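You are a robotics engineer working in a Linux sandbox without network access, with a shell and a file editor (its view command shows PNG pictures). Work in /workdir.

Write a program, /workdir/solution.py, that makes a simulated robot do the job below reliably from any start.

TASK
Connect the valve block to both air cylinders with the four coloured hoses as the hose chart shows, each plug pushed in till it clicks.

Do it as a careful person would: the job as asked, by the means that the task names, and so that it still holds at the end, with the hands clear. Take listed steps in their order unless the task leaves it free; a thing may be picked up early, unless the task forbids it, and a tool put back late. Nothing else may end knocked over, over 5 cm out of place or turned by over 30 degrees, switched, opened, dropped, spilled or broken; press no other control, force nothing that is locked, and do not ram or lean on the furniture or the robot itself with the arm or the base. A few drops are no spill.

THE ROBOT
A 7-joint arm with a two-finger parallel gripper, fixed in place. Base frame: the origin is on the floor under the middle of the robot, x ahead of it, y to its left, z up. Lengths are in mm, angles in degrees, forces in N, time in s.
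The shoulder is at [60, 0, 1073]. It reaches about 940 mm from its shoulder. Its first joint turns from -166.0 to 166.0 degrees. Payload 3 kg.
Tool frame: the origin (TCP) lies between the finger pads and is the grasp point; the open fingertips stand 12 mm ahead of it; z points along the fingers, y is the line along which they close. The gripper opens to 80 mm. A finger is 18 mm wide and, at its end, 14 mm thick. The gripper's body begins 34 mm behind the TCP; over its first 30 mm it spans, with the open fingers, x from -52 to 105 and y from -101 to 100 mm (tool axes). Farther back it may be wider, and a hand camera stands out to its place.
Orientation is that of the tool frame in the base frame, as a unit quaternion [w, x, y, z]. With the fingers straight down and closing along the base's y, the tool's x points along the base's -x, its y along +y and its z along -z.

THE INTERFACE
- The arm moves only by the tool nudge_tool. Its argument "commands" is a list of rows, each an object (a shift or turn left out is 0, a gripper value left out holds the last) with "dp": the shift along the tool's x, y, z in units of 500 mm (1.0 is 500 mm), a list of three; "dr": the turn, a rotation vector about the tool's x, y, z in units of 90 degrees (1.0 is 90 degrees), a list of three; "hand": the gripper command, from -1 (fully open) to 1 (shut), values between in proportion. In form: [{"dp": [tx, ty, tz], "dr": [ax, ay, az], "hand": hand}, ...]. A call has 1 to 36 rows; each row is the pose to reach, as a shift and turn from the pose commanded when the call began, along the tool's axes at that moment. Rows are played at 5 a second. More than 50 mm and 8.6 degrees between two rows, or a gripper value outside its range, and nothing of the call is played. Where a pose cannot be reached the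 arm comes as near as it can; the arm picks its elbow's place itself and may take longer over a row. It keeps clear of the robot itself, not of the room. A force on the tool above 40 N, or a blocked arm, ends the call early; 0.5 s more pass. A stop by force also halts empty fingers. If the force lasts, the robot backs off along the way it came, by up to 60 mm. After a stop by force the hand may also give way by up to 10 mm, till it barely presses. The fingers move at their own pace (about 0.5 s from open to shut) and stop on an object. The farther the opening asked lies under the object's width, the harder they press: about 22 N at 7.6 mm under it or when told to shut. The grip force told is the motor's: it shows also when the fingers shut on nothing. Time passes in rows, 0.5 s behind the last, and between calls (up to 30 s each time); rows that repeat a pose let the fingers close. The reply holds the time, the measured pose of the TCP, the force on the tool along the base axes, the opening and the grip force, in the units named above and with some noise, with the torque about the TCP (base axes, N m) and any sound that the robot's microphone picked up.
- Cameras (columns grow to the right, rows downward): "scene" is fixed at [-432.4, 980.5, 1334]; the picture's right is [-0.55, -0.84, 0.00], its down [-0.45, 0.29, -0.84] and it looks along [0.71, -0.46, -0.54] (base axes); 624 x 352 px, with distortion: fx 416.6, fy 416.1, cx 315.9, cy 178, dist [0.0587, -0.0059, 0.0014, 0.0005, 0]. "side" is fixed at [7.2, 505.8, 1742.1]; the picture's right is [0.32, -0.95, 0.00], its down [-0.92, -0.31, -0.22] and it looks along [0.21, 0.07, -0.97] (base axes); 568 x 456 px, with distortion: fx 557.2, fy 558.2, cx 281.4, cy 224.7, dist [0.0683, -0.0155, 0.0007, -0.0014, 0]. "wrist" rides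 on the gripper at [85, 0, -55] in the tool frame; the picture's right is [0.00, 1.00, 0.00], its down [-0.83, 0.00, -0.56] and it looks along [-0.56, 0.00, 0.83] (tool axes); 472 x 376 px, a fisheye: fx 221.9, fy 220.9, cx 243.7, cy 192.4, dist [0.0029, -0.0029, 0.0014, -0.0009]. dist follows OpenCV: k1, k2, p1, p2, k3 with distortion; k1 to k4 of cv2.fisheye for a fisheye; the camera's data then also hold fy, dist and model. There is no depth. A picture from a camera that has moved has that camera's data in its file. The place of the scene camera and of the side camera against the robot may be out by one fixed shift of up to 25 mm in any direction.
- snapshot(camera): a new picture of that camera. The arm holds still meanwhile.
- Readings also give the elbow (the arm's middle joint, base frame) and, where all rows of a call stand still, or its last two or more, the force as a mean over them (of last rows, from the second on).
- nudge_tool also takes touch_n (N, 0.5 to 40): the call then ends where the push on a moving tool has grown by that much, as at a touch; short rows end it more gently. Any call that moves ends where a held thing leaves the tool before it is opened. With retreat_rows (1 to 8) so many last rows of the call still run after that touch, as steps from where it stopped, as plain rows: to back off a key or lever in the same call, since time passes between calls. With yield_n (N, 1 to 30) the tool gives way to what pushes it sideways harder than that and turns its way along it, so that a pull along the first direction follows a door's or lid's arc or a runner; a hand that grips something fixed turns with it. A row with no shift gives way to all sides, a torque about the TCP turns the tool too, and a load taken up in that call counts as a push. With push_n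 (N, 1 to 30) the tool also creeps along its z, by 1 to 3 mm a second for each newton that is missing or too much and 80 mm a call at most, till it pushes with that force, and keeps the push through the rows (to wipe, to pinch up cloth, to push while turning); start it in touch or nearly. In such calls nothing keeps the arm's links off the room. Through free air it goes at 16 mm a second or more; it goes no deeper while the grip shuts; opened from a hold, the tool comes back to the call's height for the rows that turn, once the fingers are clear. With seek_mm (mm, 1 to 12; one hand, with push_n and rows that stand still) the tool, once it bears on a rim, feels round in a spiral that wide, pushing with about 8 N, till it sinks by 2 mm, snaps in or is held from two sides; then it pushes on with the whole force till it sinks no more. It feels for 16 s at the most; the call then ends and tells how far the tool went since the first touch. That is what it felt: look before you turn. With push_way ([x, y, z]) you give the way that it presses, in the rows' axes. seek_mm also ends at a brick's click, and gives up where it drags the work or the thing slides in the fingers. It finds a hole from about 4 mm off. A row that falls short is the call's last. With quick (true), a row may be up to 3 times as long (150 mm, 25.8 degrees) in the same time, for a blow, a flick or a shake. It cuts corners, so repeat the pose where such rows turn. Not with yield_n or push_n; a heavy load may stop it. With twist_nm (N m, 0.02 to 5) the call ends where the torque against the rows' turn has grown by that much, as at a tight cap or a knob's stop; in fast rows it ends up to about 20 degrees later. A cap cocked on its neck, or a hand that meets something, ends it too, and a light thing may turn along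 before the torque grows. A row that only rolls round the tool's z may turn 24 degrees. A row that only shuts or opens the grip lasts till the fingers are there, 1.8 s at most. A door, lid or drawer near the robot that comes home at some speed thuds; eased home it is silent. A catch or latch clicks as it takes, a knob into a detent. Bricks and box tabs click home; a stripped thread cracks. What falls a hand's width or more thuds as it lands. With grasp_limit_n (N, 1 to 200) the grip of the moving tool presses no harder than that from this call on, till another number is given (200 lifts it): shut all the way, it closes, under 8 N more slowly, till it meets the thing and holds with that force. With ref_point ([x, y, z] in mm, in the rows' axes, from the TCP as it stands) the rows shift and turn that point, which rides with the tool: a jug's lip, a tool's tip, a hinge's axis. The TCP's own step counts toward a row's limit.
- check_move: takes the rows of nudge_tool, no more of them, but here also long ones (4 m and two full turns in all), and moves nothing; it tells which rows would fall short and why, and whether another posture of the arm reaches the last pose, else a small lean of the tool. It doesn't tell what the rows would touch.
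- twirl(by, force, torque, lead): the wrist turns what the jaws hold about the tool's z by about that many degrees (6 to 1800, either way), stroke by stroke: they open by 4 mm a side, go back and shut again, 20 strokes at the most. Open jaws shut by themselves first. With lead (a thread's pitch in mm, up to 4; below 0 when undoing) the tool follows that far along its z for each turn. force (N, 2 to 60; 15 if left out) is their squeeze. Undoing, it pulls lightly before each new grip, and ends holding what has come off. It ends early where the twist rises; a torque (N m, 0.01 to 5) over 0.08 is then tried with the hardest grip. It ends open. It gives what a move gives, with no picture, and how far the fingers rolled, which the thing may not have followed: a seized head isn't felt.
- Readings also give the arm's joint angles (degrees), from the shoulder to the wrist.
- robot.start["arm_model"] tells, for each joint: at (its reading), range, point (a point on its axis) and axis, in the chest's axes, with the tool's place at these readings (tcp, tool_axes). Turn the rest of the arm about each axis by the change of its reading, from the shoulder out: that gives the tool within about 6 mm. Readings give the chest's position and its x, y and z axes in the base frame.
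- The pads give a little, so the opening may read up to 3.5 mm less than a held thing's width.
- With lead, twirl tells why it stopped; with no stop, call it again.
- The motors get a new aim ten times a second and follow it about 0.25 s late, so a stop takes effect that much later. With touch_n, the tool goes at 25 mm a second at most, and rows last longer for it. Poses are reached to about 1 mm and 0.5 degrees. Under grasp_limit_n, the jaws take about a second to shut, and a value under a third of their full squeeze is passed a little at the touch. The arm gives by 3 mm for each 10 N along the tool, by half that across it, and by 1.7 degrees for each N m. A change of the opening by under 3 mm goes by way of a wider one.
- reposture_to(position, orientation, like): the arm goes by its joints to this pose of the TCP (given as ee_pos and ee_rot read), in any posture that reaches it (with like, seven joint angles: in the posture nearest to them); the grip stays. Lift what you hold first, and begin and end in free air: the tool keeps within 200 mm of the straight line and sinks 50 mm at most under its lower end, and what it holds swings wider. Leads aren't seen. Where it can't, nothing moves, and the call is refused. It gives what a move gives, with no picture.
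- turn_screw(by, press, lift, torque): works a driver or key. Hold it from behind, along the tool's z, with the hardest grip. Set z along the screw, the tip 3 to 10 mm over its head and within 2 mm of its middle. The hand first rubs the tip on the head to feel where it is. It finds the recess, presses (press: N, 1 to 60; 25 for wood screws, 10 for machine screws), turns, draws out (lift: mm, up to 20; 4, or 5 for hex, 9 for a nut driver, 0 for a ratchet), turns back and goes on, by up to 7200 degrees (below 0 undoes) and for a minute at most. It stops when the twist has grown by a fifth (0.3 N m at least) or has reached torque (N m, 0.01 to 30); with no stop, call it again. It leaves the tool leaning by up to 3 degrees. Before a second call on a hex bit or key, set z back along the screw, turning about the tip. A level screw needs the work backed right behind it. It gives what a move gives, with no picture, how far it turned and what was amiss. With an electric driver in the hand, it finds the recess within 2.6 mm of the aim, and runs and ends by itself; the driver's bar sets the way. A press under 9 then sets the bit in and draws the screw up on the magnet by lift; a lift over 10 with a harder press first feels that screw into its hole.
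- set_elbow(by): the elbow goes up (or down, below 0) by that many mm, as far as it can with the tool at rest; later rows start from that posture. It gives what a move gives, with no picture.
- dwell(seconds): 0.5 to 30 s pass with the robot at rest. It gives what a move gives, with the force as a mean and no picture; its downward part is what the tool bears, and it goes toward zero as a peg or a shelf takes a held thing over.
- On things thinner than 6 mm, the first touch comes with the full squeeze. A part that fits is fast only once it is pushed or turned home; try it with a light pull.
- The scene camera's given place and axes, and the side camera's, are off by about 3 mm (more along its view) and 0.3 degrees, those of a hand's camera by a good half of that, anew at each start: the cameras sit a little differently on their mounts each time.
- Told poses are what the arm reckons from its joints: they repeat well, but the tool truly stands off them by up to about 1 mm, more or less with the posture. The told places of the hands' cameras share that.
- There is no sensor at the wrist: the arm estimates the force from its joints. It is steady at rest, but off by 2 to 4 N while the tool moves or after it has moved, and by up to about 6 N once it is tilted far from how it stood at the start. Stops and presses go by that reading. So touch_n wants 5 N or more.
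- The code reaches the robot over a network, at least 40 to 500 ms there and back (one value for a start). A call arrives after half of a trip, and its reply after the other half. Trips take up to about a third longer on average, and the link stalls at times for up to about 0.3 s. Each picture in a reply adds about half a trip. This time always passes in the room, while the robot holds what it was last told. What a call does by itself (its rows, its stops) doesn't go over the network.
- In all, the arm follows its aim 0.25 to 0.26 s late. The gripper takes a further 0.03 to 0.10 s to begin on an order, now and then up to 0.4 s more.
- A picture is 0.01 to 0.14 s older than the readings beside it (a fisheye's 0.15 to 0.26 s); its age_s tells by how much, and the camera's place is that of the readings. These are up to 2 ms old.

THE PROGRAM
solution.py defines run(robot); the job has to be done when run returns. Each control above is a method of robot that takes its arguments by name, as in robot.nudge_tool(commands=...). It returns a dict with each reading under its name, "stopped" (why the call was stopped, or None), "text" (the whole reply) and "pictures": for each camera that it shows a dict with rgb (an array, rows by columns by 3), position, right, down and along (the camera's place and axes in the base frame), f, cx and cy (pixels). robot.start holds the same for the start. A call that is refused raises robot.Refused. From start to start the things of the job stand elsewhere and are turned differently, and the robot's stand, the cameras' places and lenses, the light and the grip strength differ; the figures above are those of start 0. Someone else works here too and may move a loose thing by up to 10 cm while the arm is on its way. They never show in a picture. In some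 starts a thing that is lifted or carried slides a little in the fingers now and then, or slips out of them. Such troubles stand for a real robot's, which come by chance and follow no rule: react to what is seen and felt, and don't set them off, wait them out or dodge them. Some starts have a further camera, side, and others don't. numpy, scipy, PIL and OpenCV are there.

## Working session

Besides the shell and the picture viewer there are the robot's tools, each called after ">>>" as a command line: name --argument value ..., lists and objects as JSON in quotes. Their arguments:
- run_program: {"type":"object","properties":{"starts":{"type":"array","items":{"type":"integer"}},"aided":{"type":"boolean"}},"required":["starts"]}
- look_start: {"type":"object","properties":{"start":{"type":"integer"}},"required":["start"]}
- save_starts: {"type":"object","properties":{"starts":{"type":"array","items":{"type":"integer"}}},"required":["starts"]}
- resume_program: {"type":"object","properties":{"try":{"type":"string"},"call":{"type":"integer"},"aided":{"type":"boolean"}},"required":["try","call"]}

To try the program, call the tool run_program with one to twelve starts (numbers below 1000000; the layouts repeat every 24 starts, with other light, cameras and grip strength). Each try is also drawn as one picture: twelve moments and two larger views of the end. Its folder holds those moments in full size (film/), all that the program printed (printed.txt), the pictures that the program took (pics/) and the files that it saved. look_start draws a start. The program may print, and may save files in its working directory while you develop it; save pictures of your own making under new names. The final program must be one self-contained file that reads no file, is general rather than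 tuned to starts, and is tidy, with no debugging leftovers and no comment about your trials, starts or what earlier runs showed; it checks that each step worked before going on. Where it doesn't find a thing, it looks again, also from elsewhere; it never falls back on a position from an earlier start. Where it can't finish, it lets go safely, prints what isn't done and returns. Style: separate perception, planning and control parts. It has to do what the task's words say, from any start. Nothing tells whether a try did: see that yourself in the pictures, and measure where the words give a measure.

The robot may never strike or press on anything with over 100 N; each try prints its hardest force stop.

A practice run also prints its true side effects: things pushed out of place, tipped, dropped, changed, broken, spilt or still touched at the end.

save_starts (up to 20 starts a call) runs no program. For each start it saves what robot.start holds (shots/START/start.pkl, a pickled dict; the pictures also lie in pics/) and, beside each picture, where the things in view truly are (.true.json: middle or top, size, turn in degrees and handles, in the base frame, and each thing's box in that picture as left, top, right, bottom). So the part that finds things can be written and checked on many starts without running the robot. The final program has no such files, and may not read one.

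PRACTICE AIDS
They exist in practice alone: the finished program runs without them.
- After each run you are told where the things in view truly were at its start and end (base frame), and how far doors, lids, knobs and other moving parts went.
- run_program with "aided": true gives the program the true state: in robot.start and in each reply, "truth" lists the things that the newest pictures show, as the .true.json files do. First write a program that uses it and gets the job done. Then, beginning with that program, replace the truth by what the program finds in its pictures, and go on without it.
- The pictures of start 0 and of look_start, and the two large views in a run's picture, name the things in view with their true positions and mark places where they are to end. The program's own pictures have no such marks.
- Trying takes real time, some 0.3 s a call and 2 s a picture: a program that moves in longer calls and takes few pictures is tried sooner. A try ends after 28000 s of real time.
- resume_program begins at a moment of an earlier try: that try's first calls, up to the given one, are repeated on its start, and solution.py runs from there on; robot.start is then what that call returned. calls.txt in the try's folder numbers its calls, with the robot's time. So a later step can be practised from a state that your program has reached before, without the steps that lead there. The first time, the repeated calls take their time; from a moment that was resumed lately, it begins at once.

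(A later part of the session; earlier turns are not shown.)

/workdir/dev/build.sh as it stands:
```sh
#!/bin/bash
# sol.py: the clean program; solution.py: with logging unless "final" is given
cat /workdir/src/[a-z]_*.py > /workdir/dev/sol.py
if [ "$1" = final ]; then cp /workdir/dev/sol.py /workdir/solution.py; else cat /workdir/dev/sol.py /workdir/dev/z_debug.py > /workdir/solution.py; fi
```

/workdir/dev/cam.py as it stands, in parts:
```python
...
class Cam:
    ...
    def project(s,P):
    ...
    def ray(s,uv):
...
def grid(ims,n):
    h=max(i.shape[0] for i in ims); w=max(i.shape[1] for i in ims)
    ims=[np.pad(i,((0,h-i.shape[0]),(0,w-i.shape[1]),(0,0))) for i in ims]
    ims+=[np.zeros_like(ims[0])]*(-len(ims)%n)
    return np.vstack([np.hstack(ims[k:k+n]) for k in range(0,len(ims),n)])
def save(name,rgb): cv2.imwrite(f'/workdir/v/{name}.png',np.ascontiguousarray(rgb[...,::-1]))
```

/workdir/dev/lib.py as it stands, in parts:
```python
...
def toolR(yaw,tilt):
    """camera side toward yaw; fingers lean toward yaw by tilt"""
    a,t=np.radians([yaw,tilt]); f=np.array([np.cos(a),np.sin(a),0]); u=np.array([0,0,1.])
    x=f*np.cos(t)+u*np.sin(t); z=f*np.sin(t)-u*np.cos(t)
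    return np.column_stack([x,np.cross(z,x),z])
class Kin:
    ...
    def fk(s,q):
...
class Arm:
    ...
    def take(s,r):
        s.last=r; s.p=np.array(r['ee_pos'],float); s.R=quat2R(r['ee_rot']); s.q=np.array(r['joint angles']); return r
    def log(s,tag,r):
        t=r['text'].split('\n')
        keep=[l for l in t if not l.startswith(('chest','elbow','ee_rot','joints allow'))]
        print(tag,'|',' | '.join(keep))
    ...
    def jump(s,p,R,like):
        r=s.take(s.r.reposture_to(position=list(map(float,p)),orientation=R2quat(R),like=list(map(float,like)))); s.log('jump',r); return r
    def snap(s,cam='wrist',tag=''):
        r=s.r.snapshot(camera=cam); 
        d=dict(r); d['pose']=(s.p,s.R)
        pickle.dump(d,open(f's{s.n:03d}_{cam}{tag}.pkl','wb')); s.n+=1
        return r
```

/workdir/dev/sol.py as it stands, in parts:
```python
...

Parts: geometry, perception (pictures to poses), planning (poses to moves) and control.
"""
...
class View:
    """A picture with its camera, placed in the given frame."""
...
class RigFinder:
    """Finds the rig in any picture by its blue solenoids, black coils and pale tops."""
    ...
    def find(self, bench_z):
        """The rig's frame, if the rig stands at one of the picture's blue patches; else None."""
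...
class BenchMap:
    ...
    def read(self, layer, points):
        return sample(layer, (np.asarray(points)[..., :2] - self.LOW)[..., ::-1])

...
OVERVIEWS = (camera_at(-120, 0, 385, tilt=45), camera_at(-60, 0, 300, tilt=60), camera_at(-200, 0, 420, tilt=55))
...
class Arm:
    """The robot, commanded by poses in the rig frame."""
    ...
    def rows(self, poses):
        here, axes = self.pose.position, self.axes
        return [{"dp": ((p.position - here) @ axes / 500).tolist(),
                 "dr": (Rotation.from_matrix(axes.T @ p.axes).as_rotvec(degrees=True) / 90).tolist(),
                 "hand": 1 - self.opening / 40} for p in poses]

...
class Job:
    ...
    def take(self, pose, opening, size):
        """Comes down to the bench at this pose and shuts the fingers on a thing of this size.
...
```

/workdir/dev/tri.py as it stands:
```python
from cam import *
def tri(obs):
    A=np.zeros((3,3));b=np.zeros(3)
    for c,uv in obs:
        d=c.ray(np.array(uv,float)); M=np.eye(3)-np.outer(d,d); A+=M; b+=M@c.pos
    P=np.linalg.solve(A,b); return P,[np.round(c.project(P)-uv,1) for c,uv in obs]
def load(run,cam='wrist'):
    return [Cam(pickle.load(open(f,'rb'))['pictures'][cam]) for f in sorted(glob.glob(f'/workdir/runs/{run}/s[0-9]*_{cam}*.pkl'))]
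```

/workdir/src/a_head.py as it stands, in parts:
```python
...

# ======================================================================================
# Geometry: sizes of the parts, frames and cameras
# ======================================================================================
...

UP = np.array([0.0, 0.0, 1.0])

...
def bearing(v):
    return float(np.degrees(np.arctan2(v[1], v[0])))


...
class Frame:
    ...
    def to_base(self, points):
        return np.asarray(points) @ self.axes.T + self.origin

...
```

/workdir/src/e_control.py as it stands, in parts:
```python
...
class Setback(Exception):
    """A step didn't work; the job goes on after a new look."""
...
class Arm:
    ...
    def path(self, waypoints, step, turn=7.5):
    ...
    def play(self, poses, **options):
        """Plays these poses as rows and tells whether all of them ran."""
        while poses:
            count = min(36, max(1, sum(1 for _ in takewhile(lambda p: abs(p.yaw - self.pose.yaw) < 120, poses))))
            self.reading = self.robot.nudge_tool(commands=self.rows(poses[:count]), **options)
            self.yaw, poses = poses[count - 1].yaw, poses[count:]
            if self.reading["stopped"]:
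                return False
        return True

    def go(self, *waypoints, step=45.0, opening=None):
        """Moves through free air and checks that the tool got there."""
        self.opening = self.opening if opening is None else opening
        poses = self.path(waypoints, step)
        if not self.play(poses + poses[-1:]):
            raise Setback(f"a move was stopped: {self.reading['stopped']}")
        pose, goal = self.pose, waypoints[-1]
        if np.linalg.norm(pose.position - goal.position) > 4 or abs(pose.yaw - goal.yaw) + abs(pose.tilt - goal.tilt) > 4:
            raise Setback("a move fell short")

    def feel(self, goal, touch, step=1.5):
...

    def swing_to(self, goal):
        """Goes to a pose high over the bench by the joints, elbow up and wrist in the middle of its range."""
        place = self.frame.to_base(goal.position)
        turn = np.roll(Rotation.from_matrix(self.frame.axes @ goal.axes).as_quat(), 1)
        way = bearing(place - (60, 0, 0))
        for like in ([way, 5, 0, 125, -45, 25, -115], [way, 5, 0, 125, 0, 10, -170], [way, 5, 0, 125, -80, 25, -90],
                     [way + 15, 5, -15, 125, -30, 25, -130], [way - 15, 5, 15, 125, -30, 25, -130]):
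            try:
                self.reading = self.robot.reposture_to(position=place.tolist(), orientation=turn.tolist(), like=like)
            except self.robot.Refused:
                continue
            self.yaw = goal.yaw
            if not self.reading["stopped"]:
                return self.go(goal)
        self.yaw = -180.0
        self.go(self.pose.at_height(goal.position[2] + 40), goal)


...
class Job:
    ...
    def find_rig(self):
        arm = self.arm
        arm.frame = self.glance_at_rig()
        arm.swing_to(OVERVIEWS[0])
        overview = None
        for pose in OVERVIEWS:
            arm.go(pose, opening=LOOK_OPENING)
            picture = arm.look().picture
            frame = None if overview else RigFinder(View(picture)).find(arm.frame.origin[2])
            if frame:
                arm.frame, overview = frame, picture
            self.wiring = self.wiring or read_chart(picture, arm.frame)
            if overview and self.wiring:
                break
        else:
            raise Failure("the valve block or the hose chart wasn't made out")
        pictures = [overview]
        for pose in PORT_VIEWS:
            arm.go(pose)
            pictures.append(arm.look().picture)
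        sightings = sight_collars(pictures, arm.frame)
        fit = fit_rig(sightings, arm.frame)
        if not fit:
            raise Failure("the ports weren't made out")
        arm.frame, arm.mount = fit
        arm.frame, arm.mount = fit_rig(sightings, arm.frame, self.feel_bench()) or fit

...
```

View /workdir/runs/014_start24/film.png

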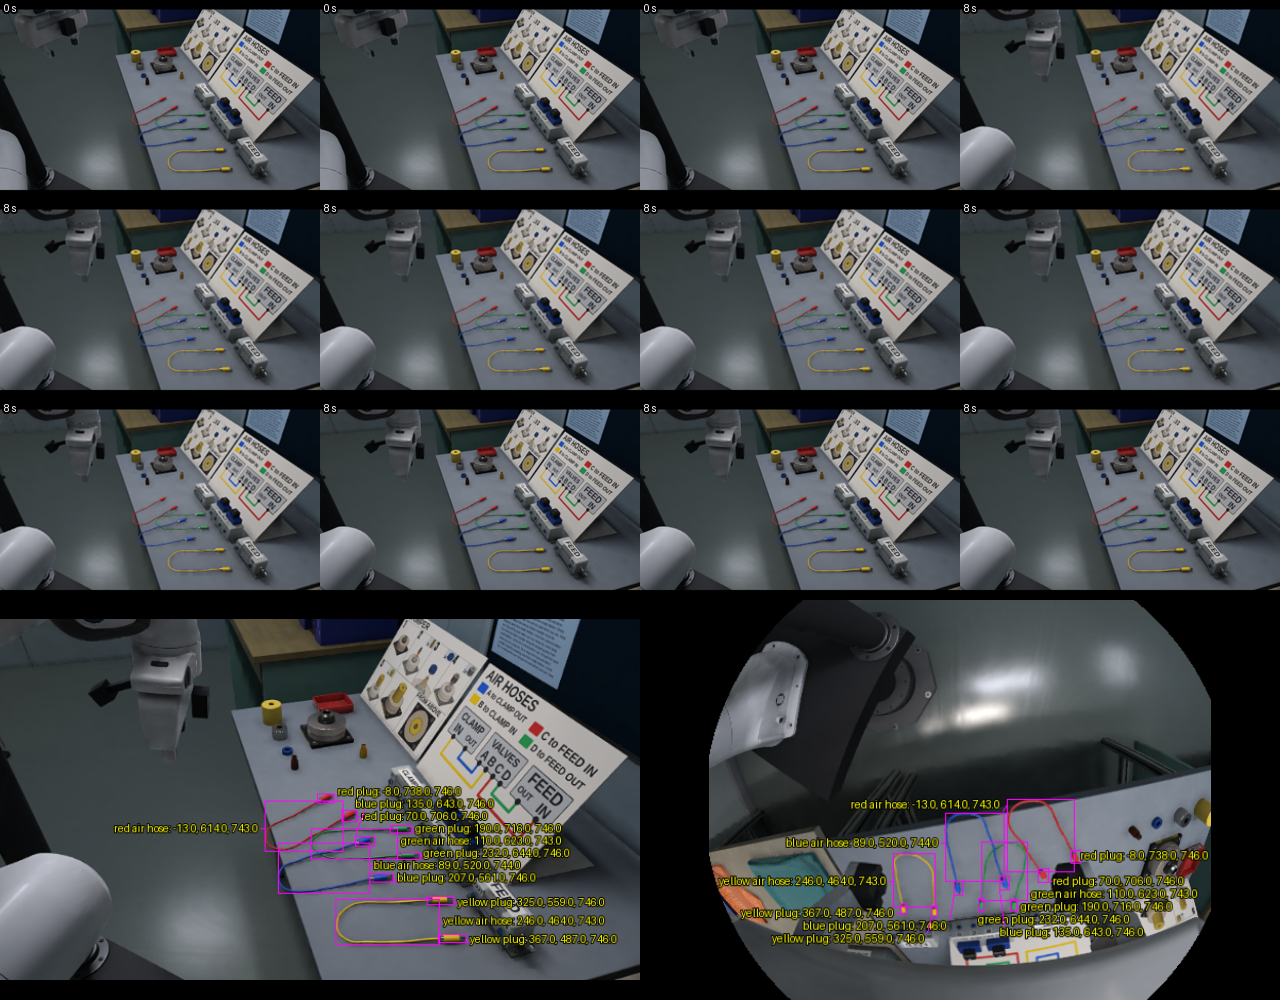

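```bash
cd /workdir; cut -c1-400 runs/014_start24/calls.txt; for s in 25 26 27 28; do head -c 400 runs/013_start$s/printed.txt; echo; done
```

```text
1 8.0 s nudge_tool
jump None [73.8, -10.6, 0.6, 145.7, -65.1, 19.3, -93.7]
{'stopped': None, 'text': 'every row is in reach', 'every row is in reach': '', 'truth': [{'name': 'red air hose', 'centre': [2.0, 557.0, 743.0], 'corners': [[85.0, 618.0, 746.0], [12.0, 660.0, 746.0], [-56.0, 520.0, 742.0], [-9.0, 482.0, 742.0]], 'top_z': 747.0}, {'name': 'red plug', 'centre': [23.0, 678.0, 746.0], 'size': [13.0, 13.0, 46.0]
jump None [59.1, -1.2, 22.5, 134.5, -61.8, 24.8, -91.7]
{'stopped': None, 'text': 'every row is in reach', 'every row is in reach': '', 'truth': [{'name': 'red air hose', 'centre': [47.0, 556.0, 743.0], 'corners': [[134.0, 613.0, 746.0], [64.0, 659.0, 746.0], [-12.0, 523.0, 742.0], [33.0, 482.0, 742.0]], 'top_z': 747.0}, {'name': 'red plug', 'centre': [76.0, 676.0, 746.0], 'size': [13.0, 13.0, 46.
jump None [19.5, -15.4, 13.7, 150.0, -60.5, 20.8, -92.3]
{'stopped': None, 'text': 'every row is in reach', 'every row is in reach': '', 'truth': [{'name': 'red air hose', 'centre': [386.0, 426.0, 743.0], 'corners': [[490.0, 439.0, 746.0], [446.0, 511.0, 746.0], [318.0, 422.0, 742.0], [341.0, 366.0, 742.0]], 'top_z': 747.0}, {'name': 'red plug', 'centre': [464.0, 522.0, 746.0], 'size': [13.0, 13.0
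jump None [58.7, 6.5, 2.0, 127.7, -57.9, 12.8, -110.2]
{'stopped': None, 'text': 'every row is in reach', 'every row is in reach': '', 'truth': [{'name': 'red air hose', 'centre': [130.0, 579.0, 742.0], 'corners': [[184.0, 670.0, 746.0], [62.0, 573.0, 741.0], [88.0, 518.0, 740.0], [233.0, 597.0, 746.0]], 'top_z': 747.0}, {'name': 'red plug', 'centre': [200.0, 683.0, 746.0], 'size': [13.0, 13.0, 46
```

```bash
cd /workdir/src; python3 - <<'E'
s=open('e_control.py').read()
a=s.index("    def swing_to"); b=s.index("# ======================================================================================\n# Control: the job")
s=s[:a]+'''    def set_posture(self, goal):
        """Goes to a pose high over the bench by the joints, with the elbow up; tells whether it could."""
        place = self.frame.to_base(goal.position)
        turn = np.roll(Rotation.from_matrix(self.frame.axes @ goal.axes).as_quat(), 1)
        way = bearing(place - SHOULDER)
        for wrist in ((-45, 25, -115), (0, 10, -170)):
            try:
                self.reading = self.robot.reposture_to(position=place.tolist(), orientation=turn.tolist(),
                                                       like=[way, 5, 0, 125, *wrist])
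            except self.robot.Refused:
                continue
            self.yaw = goal.yaw
            return not self.reading["stopped"]
        return False

    def turn_to_face(self, goal):
        """From the start pose, brings the hand over the bench and turns its camera side to the rig."""
        self.yaw = -180.0
        start = self.pose
        place = np.array([goal.position[0], goal.position[1], max(goal.position[2], start.position[2])])
        self.play(self.path([replace(start, position=place)], 45.0))
        if not self.set_posture(goal):
            self.go(replace(goal, position=place, tilt=0.0))
            self.set_posture(goal)
        self.go(goal)


'''+s[b:]
s=s.replace("arm.swing_to(OVERVIEWS[0])","arm.turn_to_face(OVERVIEWS[0])")
s=s.replace('''            self.yaw, poses = poses[count - 1].yaw, poses[count:]
            if self.reading["stopped"]:
                return False
        return True
''','''            last, poses = poses[count - 1], poses[count:]
            self.yaw = last.yaw
            if self.reading["stopped"] or (poses and not self.is_at(last)):
                return False
        return True

    def is_at(self, goal):
        pose = self.pose
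        return (np.linalg.norm(pose.position - goal.position) < 4
                and abs(pose.yaw - goal.yaw) + abs(pose.tilt - goal.tilt) < 4)
''')
s=s.replace('''        if not self.play(poses + poses[-1:]):
            raise Setback(f"a move was stopped: {self.reading['stopped']}")
        pose, goal = self.pose, waypoints[-1]
        if np.linalg.norm(pose.position - goal.position) > 4 or abs(pose.yaw - goal.yaw) + abs(pose.tilt - goal.tilt) > 4:
            raise Setback("a move fell short")
''','''        if not (self.play(poses + poses[-1:]) and self.is_at(poses[-1])):
            raise Setback(f"a move ended early ({self.reading['stopped'] or 'out of reach'})")
''')
open('e_control.py','w').write(s)
s=open('a_head.py').read()
s=s.replace('UP = np.array','SHOULDER = np.array([60.0, 0.0, 1073.0])\nUP = np.array')
open('a_head.py','w').write(s)
E
../dev/build.sh
```

```text
(no output)
```

>>> run_program --starts '[24]'

```text
start 24: the program ran to its end; ended at 9 s after 5 calls; force stops 0; side effects: none; picture: runs/015_start24/film.png
truly, at the start (base frame, mm): red air hose middle [-13.0, 614.0, 743.0]; red plug middle [-8.0, 738.0, 746.0], turned -22.0 degrees; red plug middle [70.0, 706.0, 746.0], turned -22.0 degrees; green air hose middle [110.0, 623.0, 743.0]; green plug middle [190.0, 716.0, 746.0], turned -60.0 degrees; green plug middle [232.0, 644.0, 746.0], turned -59.0 degrees; blue air hose middle [89.0, 520.0, 744.0]; blue plug middle [135.0, 643.0, 746.0], turned -37.0 degrees; blue plug middle [207.0, 561.0, 746.0], turned -50.0 degrees; yellow air hose middle [246.0, 464.0, 743.0]; yellow plug middle [325.0, 559.0, 746.0], turned -60.0 degrees; yellow plug middle [367.0, 487.0, 746.0], turned -60.0 degrees
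truly, at the end (base frame, mm): red air hose middle [-13.0, 614.0, 743.0]; red plug middle [-8.0, 738.0, 746.0], turned -22.0 degrees; red plug middle [70.0, 706.0, 746.0], turned -22.0 degrees; green air hose middle [110.0, 623.0, 743.0]; green plug middle [190.0, 716.0, 746.0], turned -60.0 degrees; green plug middle [232.0, 644.0, 746.0], turned -59.0 degrees; blue air hose middle [89.0, 520.0, 744.0]; blue plug middle [135.0, 643.0, 746.0], turned -37.0 degrees; blue plug middle [207.0, 561.0, 746.0], turned -50.0 degrees; yellow air hose middle [246.0, 464.0, 743.0]; yellow plug middle [325.0, 559.0, 746.0], turned -60.0 degrees; yellow plug middle [367.0, 487.0, 746.0], turned -60.0 degrees
Not done: a move ended early (out of reach).
```

```bash
cd /workdir; cat runs/015_start24/log.txt
```

```text
  #1 t6 nudge 9 P[-325.1, 38.3, 396.3]/-225/0 F[0, 1, 0] w80.0 q[-12, -89, 54, 119, 70, 120, 43]  
  reposture_to refused: it found no way there; nothing moved
  reposture_to refused: it found no way there; nothing moved
  #2 t7 nudge 16 P[-324.4, 38.2, 396.4]/-224/-0 F[0, 1, 0] w80.0 q[-12, -88, 55, 119, 69, 119, 42]  
  #3 t9 nudge 3 P[-324.5, 38.2, 396.4]/-224/-0 F[0, 1, 0] w23.6 q[-12, -88, 55, 119, 69, 119, 42]  
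```

```bash
cd /workdir; cat > solution.py <<'E'
import sys; sys.path.insert(0,'/workdir/dev')
from lib import *
import sol
def run(robot):
    a=Arm(robot); a.log=lambda t,r: print(t,r['time'],r['stopped'],r['joint angles'],r['elbow'],r['ee_pos'])
    fr=sol.RigFinder(sol.View(robot.start['pictures']['scene'])).find(740)
    p=fr.to_base([-141,0,396]); print(p, a.p, robot.start['elbow'])
    r=robot.check_move(commands=a.rows([(a.p+(p-a.p)*t,a.R) for t in (.25,.5,.75,1)],-1)); print(r['text'][:700])
    q0=a.q.copy(); q1=np.array([sol.bearing(p-[60,0,0]),0,0,125,0,55,-150])
    for t in (1/3,2/3,1):
        q=q0+(q1-q0)*t; P,R,_=a.kin.fk(q); print(q.round(),P.round())
        try: a.jump(P,R,q)
        except robot.Refused as e: print(e)
    a.go(fr.to_base([-141,0,286]),toolR(fr.yaw,45))
E
```

```text
(no output)
```

>>> run_program --starts '[24]'

```text
start 24: the program ran to its end; ended at 7 s after 5 calls; force stops 0; side effects: none; picture: runs/016_start24/film.png
truly, at the start (base frame, mm): red air hose middle [-13.0, 614.0, 743.0]; red plug middle [-8.0, 738.0, 746.0], turned -22.0 degrees; red plug middle [70.0, 706.0, 746.0], turned -22.0 degrees; green air hose middle [110.0, 623.0, 743.0]; green plug middle [190.0, 716.0, 746.0], turned -60.0 degrees; green plug middle [232.0, 644.0, 746.0], turned -59.0 degrees; blue air hose middle [89.0, 520.0, 744.0]; blue plug middle [135.0, 643.0, 746.0], turned -37.0 degrees; blue plug middle [207.0, 561.0, 746.0], turned -50.0 degrees; yellow air hose middle [246.0, 464.0, 743.0]; yellow plug middle [325.0, 559.0, 746.0], turned -60.0 degrees; yellow plug middle [367.0, 487.0, 746.0], turned -60.0 degrees
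truly, at the end (base frame, mm): red air hose middle [-13.0, 614.0, 743.0]; red plug middle [-8.0, 738.0, 746.0], turned -22.0 degrees; red plug middle [70.0, 706.0, 746.0], turned -22.0 degrees; green air hose middle [110.0, 623.0, 743.0]; green plug middle [190.0, 716.0, 746.0], turned -60.0 degrees; green plug middle [232.0, 644.0, 746.0], turned -59.0 degrees; blue air hose middle [89.0, 520.0, 744.0]; blue plug middle [135.0, 643.0, 746.0], turned -37.0 degrees; blue plug middle [207.0, 561.0, 746.0], turned -50.0 degrees; yellow air hose middle [246.0, 464.0, 743.0]; yellow plug middle [325.0, 559.0, 746.0], turned -60.0 degrees; yellow plug middle [367.0, 487.0, 746.0], turned -60.0 degrees
[ 168.31759574  567.33888436 1136.        ] [-136.4  368.5 1136.3] [-94.0, -109.9, 1339.1]
would fall short: row 2, 3, 4 (row 2: the arm would meet the robot's body; short by 6.0 mm and 0.0 degrees; another posture of the arm reaches the last pose)
[ 63. -29.  33. 130.  21.  72.  10.] [ -51.  431. 1160.]
it found no way there; nothing moved
[ 71. -14.  17. 128.  11.  63. -70.] [  53.  489. 1118.]
it found no way there; nothing moved
[  79.    0.    0.  125.    0.   55. -150.] [ 160.  523. 1029.]
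it found no way there; nothing moved
go 6.8 None [23.1, -77.8, 58.1, 139.6, 66.6, 89.1, 89.8] [-243.0, -52.9, 1182.0] [-59.5, 418.5, 1108.9]
```

```bash
cd /workdir/dev; python3 - <<'E'
from cam import *
s=start(24); print({k:(v['position']) for k,v in s['pictures'].items()}); print([k for k in s.keys()]); print(s['text'][:1200])
ims=[p['rgb'] for p in s['pictures'].values()]
save('a',grid(ims,3))
for i in range(44):
    s=start(i); 
    if s['joint angles'][1]<-28: print(i,np.round(s['joint angles']),s['elbow'],list(s['pictures']))
E
cd ..; cat > solution.py <<'E'
import sys; sys.path.insert(0,'/workdir/dev')
from lib import *
import sol
def run(robot):
    a=Arm(robot); a.log=lambda t,r: print(t,r['time'],r['stopped'],r['joint angles'],r['elbow'],r['ee_pos'])
    for d in ([60,0,0],[-60,0,0],[0,60,0],[0,0,60],[0,0,-60],[0,150,0]):
        r=robot.check_move(commands=a.rows([(a.p+d,a.R)],-1)); print(d,r['text'][:200])
    def jump(q):
        P,R,_=a.kin.fk(np.array(q,float))
        try: a.jump(P,R,q); return True
        except robot.Refused as e: print(np.round(q),e)
    jump(a.q+[0,0,0,0,0,0,-10]); jump(a.q+[0,10,0,0,0,0,0])
    r=a.take(robot.set_elbow(by=100)); a.log('elbow',r); print(r['text'][:200])
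    jump(a.q+[0,0,0,0,0,0,-10])
    jump([90,-10,0,130,0,60,0])
E
```

```text
{'scene': array([ 416.8,  -75.9, 1433.6]), 'wrist': array([-221.3,  368.8, 1191.2]), 'side': array([  71.9,  355.8, 1762.7])}
['stopped', 'text', 'time', 'ee_pos', 'ee_rot', 'force', 'wrist_torque', 'grip_width', 'grip_force', 'joint angles', 'elbow', 'chest position', 'chest axes', 'pictures', 'arm_model']
time: 0.0
ee_pos: [-136.4, 368.5, 1136.3]
ee_rot: [0.0, 0.001, 1.0, 0.001]
force: [0.0, 0.0, 0.0]
wrist_torque: [0.0, 0.0, 0.0]
grip_width: 80.0
grip_force: 0.1
joint angles: [55.1, -43.3, 49.9, 132.8, 32.2, 80.2, 89.9]
elbow: [-94.0, -109.9, 1339.1]
chest position: [0.0, -0.0, 1073.1]
chest axes: [[1.0, 0.0004, 0.0], [-0.0004, 1.0, 0.0], [0.0, 0.0, 1.0]]
14 [ 27. -37.   1. 157.   0.  60.  27.] [-50.1, -54.0, 1375.9] ['scene', 'wrist', 'side']
15 [ 70. -31.   1. 147.   0.  64.  70.] [26.1, -87.1, 1386.0] ['scene', 'wrist', 'side']
17 [ 63. -33.   0. 156.   0.  57.  63.] [12.9, -90.0, 1384.1] ['scene', 'wrist', 'side']
23 [ 67. -32.  23. 144.  13.  67.  81.] [-10.3, -82.2, 1381.1] ['scene', 'wrist', 'side']
24 [ 55. -43.  50. 133.  32.  80.  90.] [-94.0, -109.9, 1339.1] ['scene', 'wrist', 'side']
41 [ 53. -40.  60. 136.  36.  71.  92.] [-100.9, -95.2, 1340.0] ['scene', 'wrist', 'side']
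```

View /workdir/v/a.png

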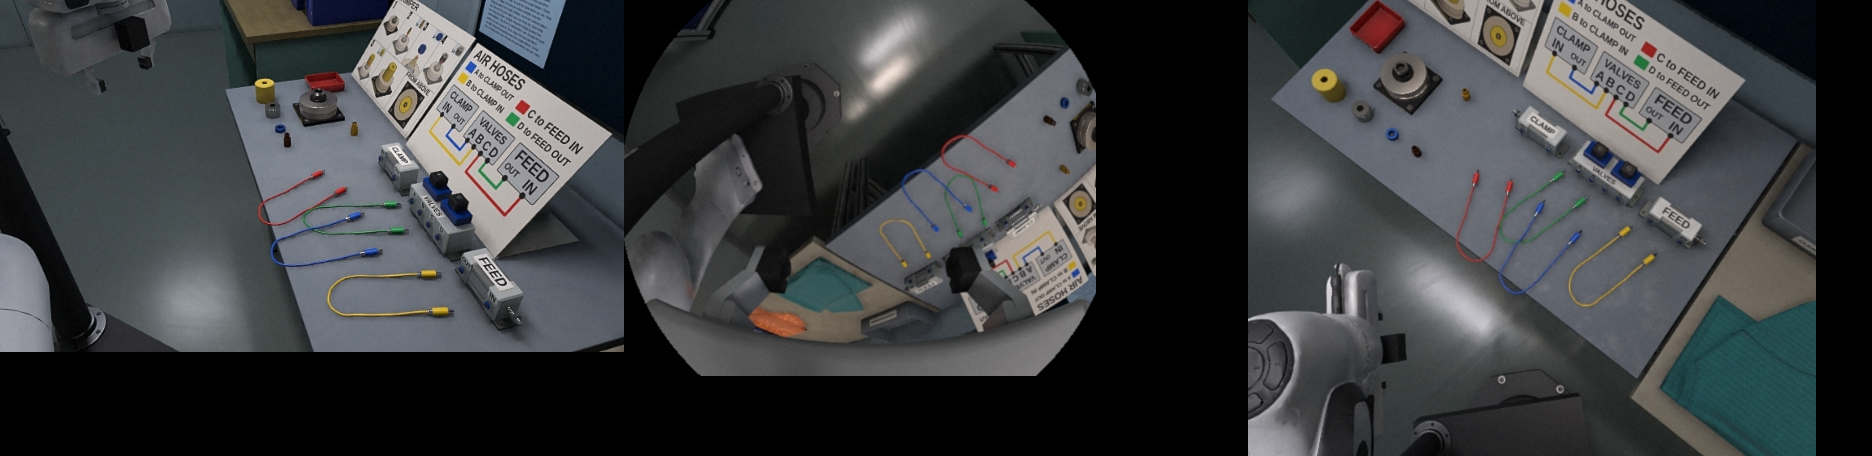

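>>> run_program --starts '[24]'

```text
start 24: the program ran to its end; ended at 6 s after 11 calls; force stops 0; side effects: none; picture: runs/017_start24/film.png
truly, at the start (base frame, mm): red air hose middle [-13.0, 614.0, 743.0]; red plug middle [-8.0, 738.0, 746.0], turned -22.0 degrees; red plug middle [70.0, 706.0, 746.0], turned -22.0 degrees; green air hose middle [110.0, 623.0, 743.0]; green plug middle [190.0, 716.0, 746.0], turned -60.0 degrees; green plug middle [232.0, 644.0, 746.0], turned -59.0 degrees; blue air hose middle [89.0, 520.0, 744.0]; blue plug middle [135.0, 643.0, 746.0], turned -37.0 degrees; blue plug middle [207.0, 561.0, 746.0], turned -50.0 degrees; yellow air hose middle [246.0, 464.0, 743.0]; yellow plug middle [325.0, 559.0, 746.0], turned -60.0 degrees; yellow plug middle [367.0, 487.0, 746.0], turned -60.0 degrees
truly, at the end (base frame, mm): red air hose middle [-13.0, 614.0, 743.0]; red plug middle [-8.0, 738.0, 746.0], turned -22.0 degrees; red plug middle [70.0, 706.0, 746.0], turned -22.0 degrees; green air hose middle [110.0, 623.0, 743.0]; green plug middle [190.0, 716.0, 746.0], turned -60.0 degrees; green plug middle [232.0, 644.0, 746.0], turned -59.0 degrees; blue air hose middle [89.0, 520.0, 744.0]; blue plug middle [135.0, 643.0, 746.0], turned -37.0 degrees; blue plug middle [207.0, 561.0, 746.0], turned -50.0 degrees; yellow air hose middle [246.0, 464.0, 743.0]; yellow plug middle [325.0, 559.0, 746.0], turned -60.0 degrees; yellow plug middle [367.0, 487.0, 746.0], turned -60.0 degrees
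[60, 0, 0] every row is in reach
[-60, 0, 0] every row is in reach
[0, 60, 0] every row is in reach
[0, 0, 60] every row is in reach
[0, 0, -60] every row is in reach
[0, 150, 0] every row is in reach
jump 3.0 None [55.3, -43.2, 49.8, 132.8, 32.1, 80.1, 80.0] [-92.9, -110.0, 1340.2] [-136.7, 368.5, 1136.2]
[ 55. -33.  50. 133.  32.  80.  80.] it found no way there; nothing moved
elbow 4.4 None [55.3, -43.2, 49.8, 132.8, 32.0, 80.1, 80.1] [-92.9, -110.0, 1340.2] [-136.2, 368.6, 1136.3]
time: 4.4
ee_pos: [-136.2, 368.6, 1136.3]
ee_rot: [0.0, -0.085, 0.996, 0.001]
force: [-0.7, -0.5, 0.3]
wrist_torque: [0.01, -0.04, 0.13]
grip_width: 80.0
grip_force: 0.0
joint angles: [55.3, -43.2, 49
jump 5.6 None [55.5, -42.9, 49.6, 132.8, 31.8, 79.9, 70.3] [-92.1, -109.9, 1341.1] [-136.2, 368.9, 1136.2]
[ 90 -10   0 130   0  60   0] it found no way there; nothing moved
```

```bash
cd /workdir/dev; python3 - <<'E'
from cam import *
from tri import tri
s=start(24); C={k:Cam(v) for k,v in s['pictures'].items()}
print(tri([(C['scene'],(78,330)),(C['wrist'],(153,97)),(C['side'],(182,440))]))
ims=[]
for i in (24,41,0,4,10,12,19,23,21,25,36,43):
    s=start(i); ims.append(s['pictures']['wrist']['rgb']); print(i,s['ee_pos'],s['elbow'],{k:v['position'].round().tolist() for k,v in s['pictures'].items() if k!='wrist'})
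save('a',(255*(grid(ims,4)/255)**0.6).astype(np.uint8))
E
```

```text
(array([-163.24721017,  168.33409858,  737.35855745]), [array([ 5.4, -0.9]), array([-4.7, -2.1]), array([ 0.7, -1.8])])
24 [-136.4, 368.5, 1136.3] [-94.0, -109.9, 1339.1] {'scene': [417.0, -76.0, 1434.0], 'side': [72.0, 356.0, 1763.0]}
41 [-166.1, 375.2, 1070.6] [-100.9, -95.2, 1340.0] {'scene': [560.0, -166.0, 1103.0], 'side': [-122.0, 647.0, 1734.0]}
0 [-86.6, 477.6, 1114.3] [-12.0, 9.0, 1391.0] {'scene': [-432.0, 980.0, 1334.0], 'side': [7.0, 506.0, 1742.0]}
4 [-52.7, 482.0, 1061.9] [11.1, 26.8, 1395.1] {'scene': [-319.0, 1040.0, 1276.0], 'side': [128.0, 554.0, 1775.0]}
10 [36.8, 510.6, 1113.9] [22.9, 37.2, 1394.9] {'scene': [-118.0, 815.0, 1561.0], 'side': [143.0, 416.0, 2083.0]}
12 [-44.7, 429.1, 1076.3] [-9.1, -35.0, 1389.9] {'scene': [-361.0, 718.0, 1506.0], 'side': [99.0, 424.0, 1760.0]}
19 [-19.8, 484.9, 1110.8] [-15.0, 11.0, 1391.0] {'scene': [455.0, -213.0, 1088.0], 'side': [85.0, 342.0, 1720.0]}
23 [43.3, 387.4, 1094.9] [-10.3, -82.2, 1381.1] {'scene': [471.0, 19.0, 1581.0], 'side': [-180.0, 535.0, 2017.0]}
21 [86.4, 528.4, 1103.7] [60.0, 58.1, 1394.0] {'scene': [653.0, -81.0, 1067.0], 'side': [299.0, 328.0, 1726.0]}
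25 [455.7, 224.0, 1044.2] [61.9, 2.9, 1400.1] {'scene': [-471.0, 850.0, 1145.0], 'side': [1.0, 231.0, 1713.0]}
36 [-185.5, 496.9, 1112.7] [25.0, 71.0, 1390.0] {'scene': [-473.0, 1016.0, 1100.0], 'side': [127.0, 522.0, 1795.0]}
43 [375.8, 306.8, 1070.0] [43.0, -13.0, 1399.0] {'scene': [-321.0, 480.0, 1555.0], 'side': [267.0, 799.0, 1714.0]}
```

View /workdir/v/a.png

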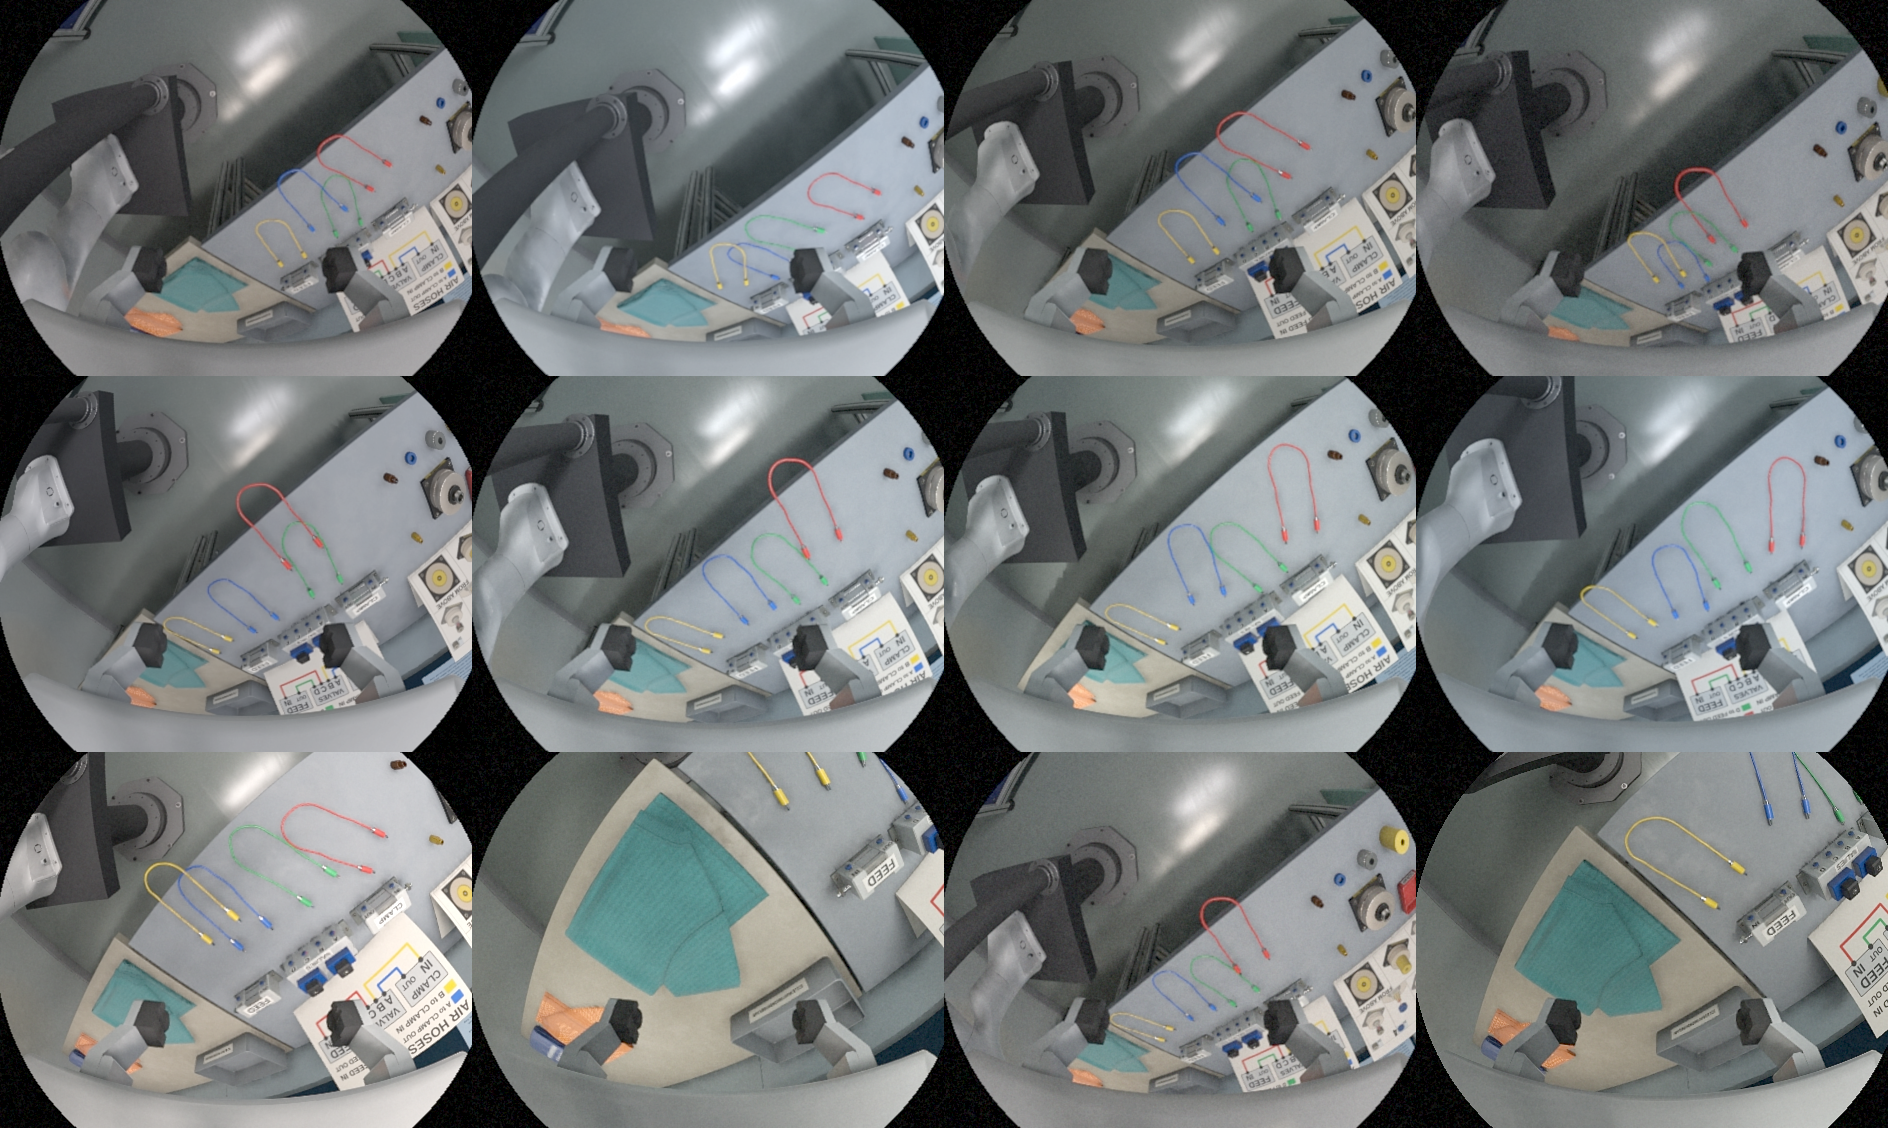

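```bash
cd /workdir/dev; python3 - <<'E'
from cam import *
obs=[(24,'wrist',(153,97),(5,182)),(41,'wrist',(136,113),(5,215)),(0,'wrist',(96,75),(5,110)),(36,'wrist',(101,128),(5,205)),(24,'scene',(78,330),(8,135))]
N=[];b=[]
for i,c,p,q in obs:
    C=Cam(start(i)['pictures'][c]); n=np.cross(C.ray(np.array(p,float)),C.ray(np.array(q,float))); n/=np.linalg.norm(n); N.append(n); b.append(n@C.pos)
N=np.array(N);b=np.array(b)
for z in (740,1000,1300):
    x=np.linalg.lstsq(N[:,:2],b-N[:,2]*z,rcond=None)[0]; print(z,x.round(),(N[:,:2]@x+N[:,2]*z-b).round())
ims=[]
for i in range(44):
    s=start(i)
    for c in ('scene','side'):
        if c in s['pictures']:
            C=Cam(s['pictures'][c]); P=np.array([-163,168,1300.]); uv=C.project(P); h,w=C.rgb.shape[:2]
            if (P-C.pos)@C.R[2]>0 and -20<uv[0]<w+20 and -60<uv[1]<h: ims.append(C.rgb); print(i,c,uv.round())
if ims: save('a',(255*(grid(ims[:4],2)/255)**0.6).astype(np.uint8))
E
```

```text
740 [-166.  168.] [ 11.  -2. -15.   9.   6.]
1000 [-172.  187.] [ 3. -7. -4.  8.  1.]
1300 [-179.  209.] [ -7. -12.  10.   7.  -4.]
```

```bash
cd /workdir; cat > solution.py <<'E'
import sys; sys.path.insert(0,'/workdir/dev')
from lib import *
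import sol
def run(robot):
    a=Arm(robot); a.log=lambda t,r: print(t,r['time'],r['stopped'],r['joint angles'],r['elbow'],r['ee_pos'])
    p=np.array([168,567,1136.])
    for d in ([0,0,150],[0,0,300],[0,0,450],[0,200,0],[0,200,200],[0,300,300],[0,0,-150]):
        v=a.p+d; w=np.r_[p[:2],v[2]]
        r=robot.check_move(commands=a.rows([(v,a.R),((v+w)/2,a.R),(w,a.R),(p,a.R)],-1)); print(d,r['text'][:110])
    a.go(a.p+[0,200,60]); a.go(a.p,toolR(180,0)@Ro.from_euler('x',70,degrees=True).as_matrix()); a.snap()
E
```

```text
(no output)
```

>>> run_program --starts '[24]'

```text
start 24: the program ran to its end; ended at 7 s after 10 calls; force stops 0; side effects: none; picture: runs/018_start24/film.png
truly, at the start (base frame, mm): red air hose middle [-13.0, 614.0, 743.0]; red plug middle [-8.0, 738.0, 746.0], turned -22.0 degrees; red plug middle [70.0, 706.0, 746.0], turned -22.0 degrees; green air hose middle [110.0, 623.0, 743.0]; green plug middle [190.0, 716.0, 746.0], turned -60.0 degrees; green plug middle [232.0, 644.0, 746.0], turned -59.0 degrees; blue air hose middle [89.0, 520.0, 744.0]; blue plug middle [135.0, 643.0, 746.0], turned -37.0 degrees; blue plug middle [207.0, 561.0, 746.0], turned -50.0 degrees; yellow air hose middle [246.0, 464.0, 743.0]; yellow plug middle [325.0, 559.0, 746.0], turned -60.0 degrees; yellow plug middle [367.0, 487.0, 746.0], turned -60.0 degrees
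truly, at the end (base frame, mm): red air hose middle [-13.0, 614.0, 743.0]; red plug middle [-8.0, 738.0, 746.0], turned -22.0 degrees; red plug middle [70.0, 706.0, 746.0], turned -22.0 degrees; green air hose middle [110.0, 623.0, 743.0]; green plug middle [190.0, 716.0, 746.0], turned -60.0 degrees; green plug middle [232.0, 644.0, 746.0], turned -59.0 degrees; blue air hose middle [89.0, 520.0, 744.0]; blue plug middle [135.0, 643.0, 746.0], turned -37.0 degrees; blue plug middle [207.0, 561.0, 746.0], turned -50.0 degrees; yellow air hose middle [246.0, 464.0, 743.0]; yellow plug middle [325.0, 559.0, 746.0], turned -60.0 degrees; yellow plug middle [367.0, 487.0, 746.0], turned -60.0 degrees
[0, 0, 150] would fall short: row 1, 2, 3, 4 (row 1: the arm would meet the robot's body; short by 56.0 mm and 0.0 degrees
[0, 0, 300] would fall short: row 1, 2, 3, 4 (row 1: the arm would meet the robot's body; short by 193.0 mm and 0.0 degree
[0, 0, 450] would fall short: row 1, 2, 3, 4 (row 1: the arm would meet the robot's body; short by 357.0 mm and 0.0 degree
[0, 200, 0] would fall short: row 1, 2, 3, 4 (row 1: the arm would meet the robot's body; short by 25.0 mm and 0.0 degrees
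[0, 200, 200] would fall short: row 1, 2, 3, 4 (row 1: the arm would meet the robot's body; short by 106.0 mm and 0.0 degree
[0, 300, 300] would fall short: row 1, 2, 3, 4 (row 1: the arm would meet the robot's body; short by 248.0 mm and 0.0 degree
[0, 0, -150] would fall short: row 2, 3, 4 (row 2: the arm would meet the robot's body; short by 102.0 mm and 0.0 degrees; 
go 4.9 None [-4.8, -68.0, 65.2, 95.2, 64.1, 110.6, 70.3] [-212.9, 98.0, 1223.2] [-135.9, 532.3, 1185.8]
go 5.9 None [-4.7, -68.0, 65.2, 95.3, 64.1, 110.5, 70.3] [-212.9, 98.0, 1223.2] [-135.9, 532.3, 1185.6]
```

```bash
cd /workdir; cat > solution.py <<'E'
import sys; sys.path.insert(0,'/workdir/dev')
from lib import *
def run(robot):
    a=Arm(robot); a.log=lambda t,r: print(t,r['time'],r['stopped'],r['joint angles'],r['elbow'],r['ee_pos'])
    a.go([450,250,1250],toolR(185,60)); a.go([380,250,1330],toolR(185,115)); a.snap()
    a.go([330,430,1330],toolR(205,115)); a.snap()
E
```

```text
(no output)
```

>>> run_program --starts '[25]'

```text
start 25: the program ran to its end; ended at 8 s after 5 calls; force stops 0; side effects: none; picture: runs/019_start25/film.png
truly, at the start (base frame, mm): red air hose middle [2.0, 557.0, 743.0]; red plug middle [23.0, 678.0, 746.0], turned -30.0 degrees; red plug middle [96.0, 637.0, 746.0], turned -30.0 degrees; green air hose middle [100.0, 467.0, 744.0]; green plug middle [196.0, 543.0, 746.0], turned -70.0 degrees; green plug middle [224.0, 465.0, 746.0], turned -72.0 degrees; blue air hose middle [158.0, 513.0, 743.0]; blue plug middle [205.0, 625.0, 746.0], turned -48.0 degrees; blue plug middle [269.0, 570.0, 746.0], turned -42.0 degrees; yellow air hose middle [219.0, 291.0, 743.0]; yellow plug middle [291.0, 392.0, 746.0], turned -55.0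 degrees; yellow plug middle [338.0, 323.0, 746.0], turned -55.0 degrees; teal work shirt middle [572.0, 111.0, 749.0], its own corners (two of the hem, then the upper outer ends) [[507.0, 317.0, 742.0], [498.0, 305.0, 752.0], [682.0, 274.0, 745.0], [703.0, 277.0, 749.0]], the middle of its top edge [361.0, 115.0, 761.0], 31% lying open
truly, at the end (base frame, mm): red air hose middle [2.0, 557.0, 743.0]; red plug middle [23.0, 678.0, 746.0], turned -30.0 degrees; red plug middle [96.0, 637.0, 746.0], turned -30.0 degrees; green air hose middle [100.0, 467.0, 744.0]; green plug middle [196.0, 543.0, 746.0], turned -70.0 degrees; green plug middle [224.0, 465.0, 746.0], turned -72.0 degrees; blue air hose middle [158.0, 513.0, 743.0]; blue plug middle [205.0, 625.0, 746.0], turned -48.0 degrees; blue plug middle [269.0, 570.0, 746.0], turned -42.0 degrees; yellow air hose middle [219.0, 291.0, 743.0]; yellow plug middle [291.0, 392.0, 746.0], turned -55.0 degrees; yellow plug middle [338.0, 323.0, 746.0], turned -55.0 degrees
go 2.8 None [23.8, 21.6, -2.3, 68.4, 27.2, 146.0, 30.7] [238.0, 75.1, 1336.0] [449.9, 250.5, 1250.2]
go 5.4 None [22.0, 16.8, -3.4, 99.6, 87.7, 168.0, 81.1] [220.0, 58.9, 1352.1] [380.5, 249.6, 1329.9]
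go 7.5 None [35.8, 34.9, 9.3, 75.8, 101.9, 160.2, 99.5] [253.2, 156.0, 1286.1] [330.2, 430.5, 1330.0]
```

```bash
cd /workdir/dev; python3 - <<'E'
from tri import *
C=load('019_start25')
save('a',cv2.resize((255*(grid([c.rgb for c in C],2)/255)**0.6).astype(np.uint8),None,fx=1.5,fy=1.5))
E
```

```text
(no output)
```

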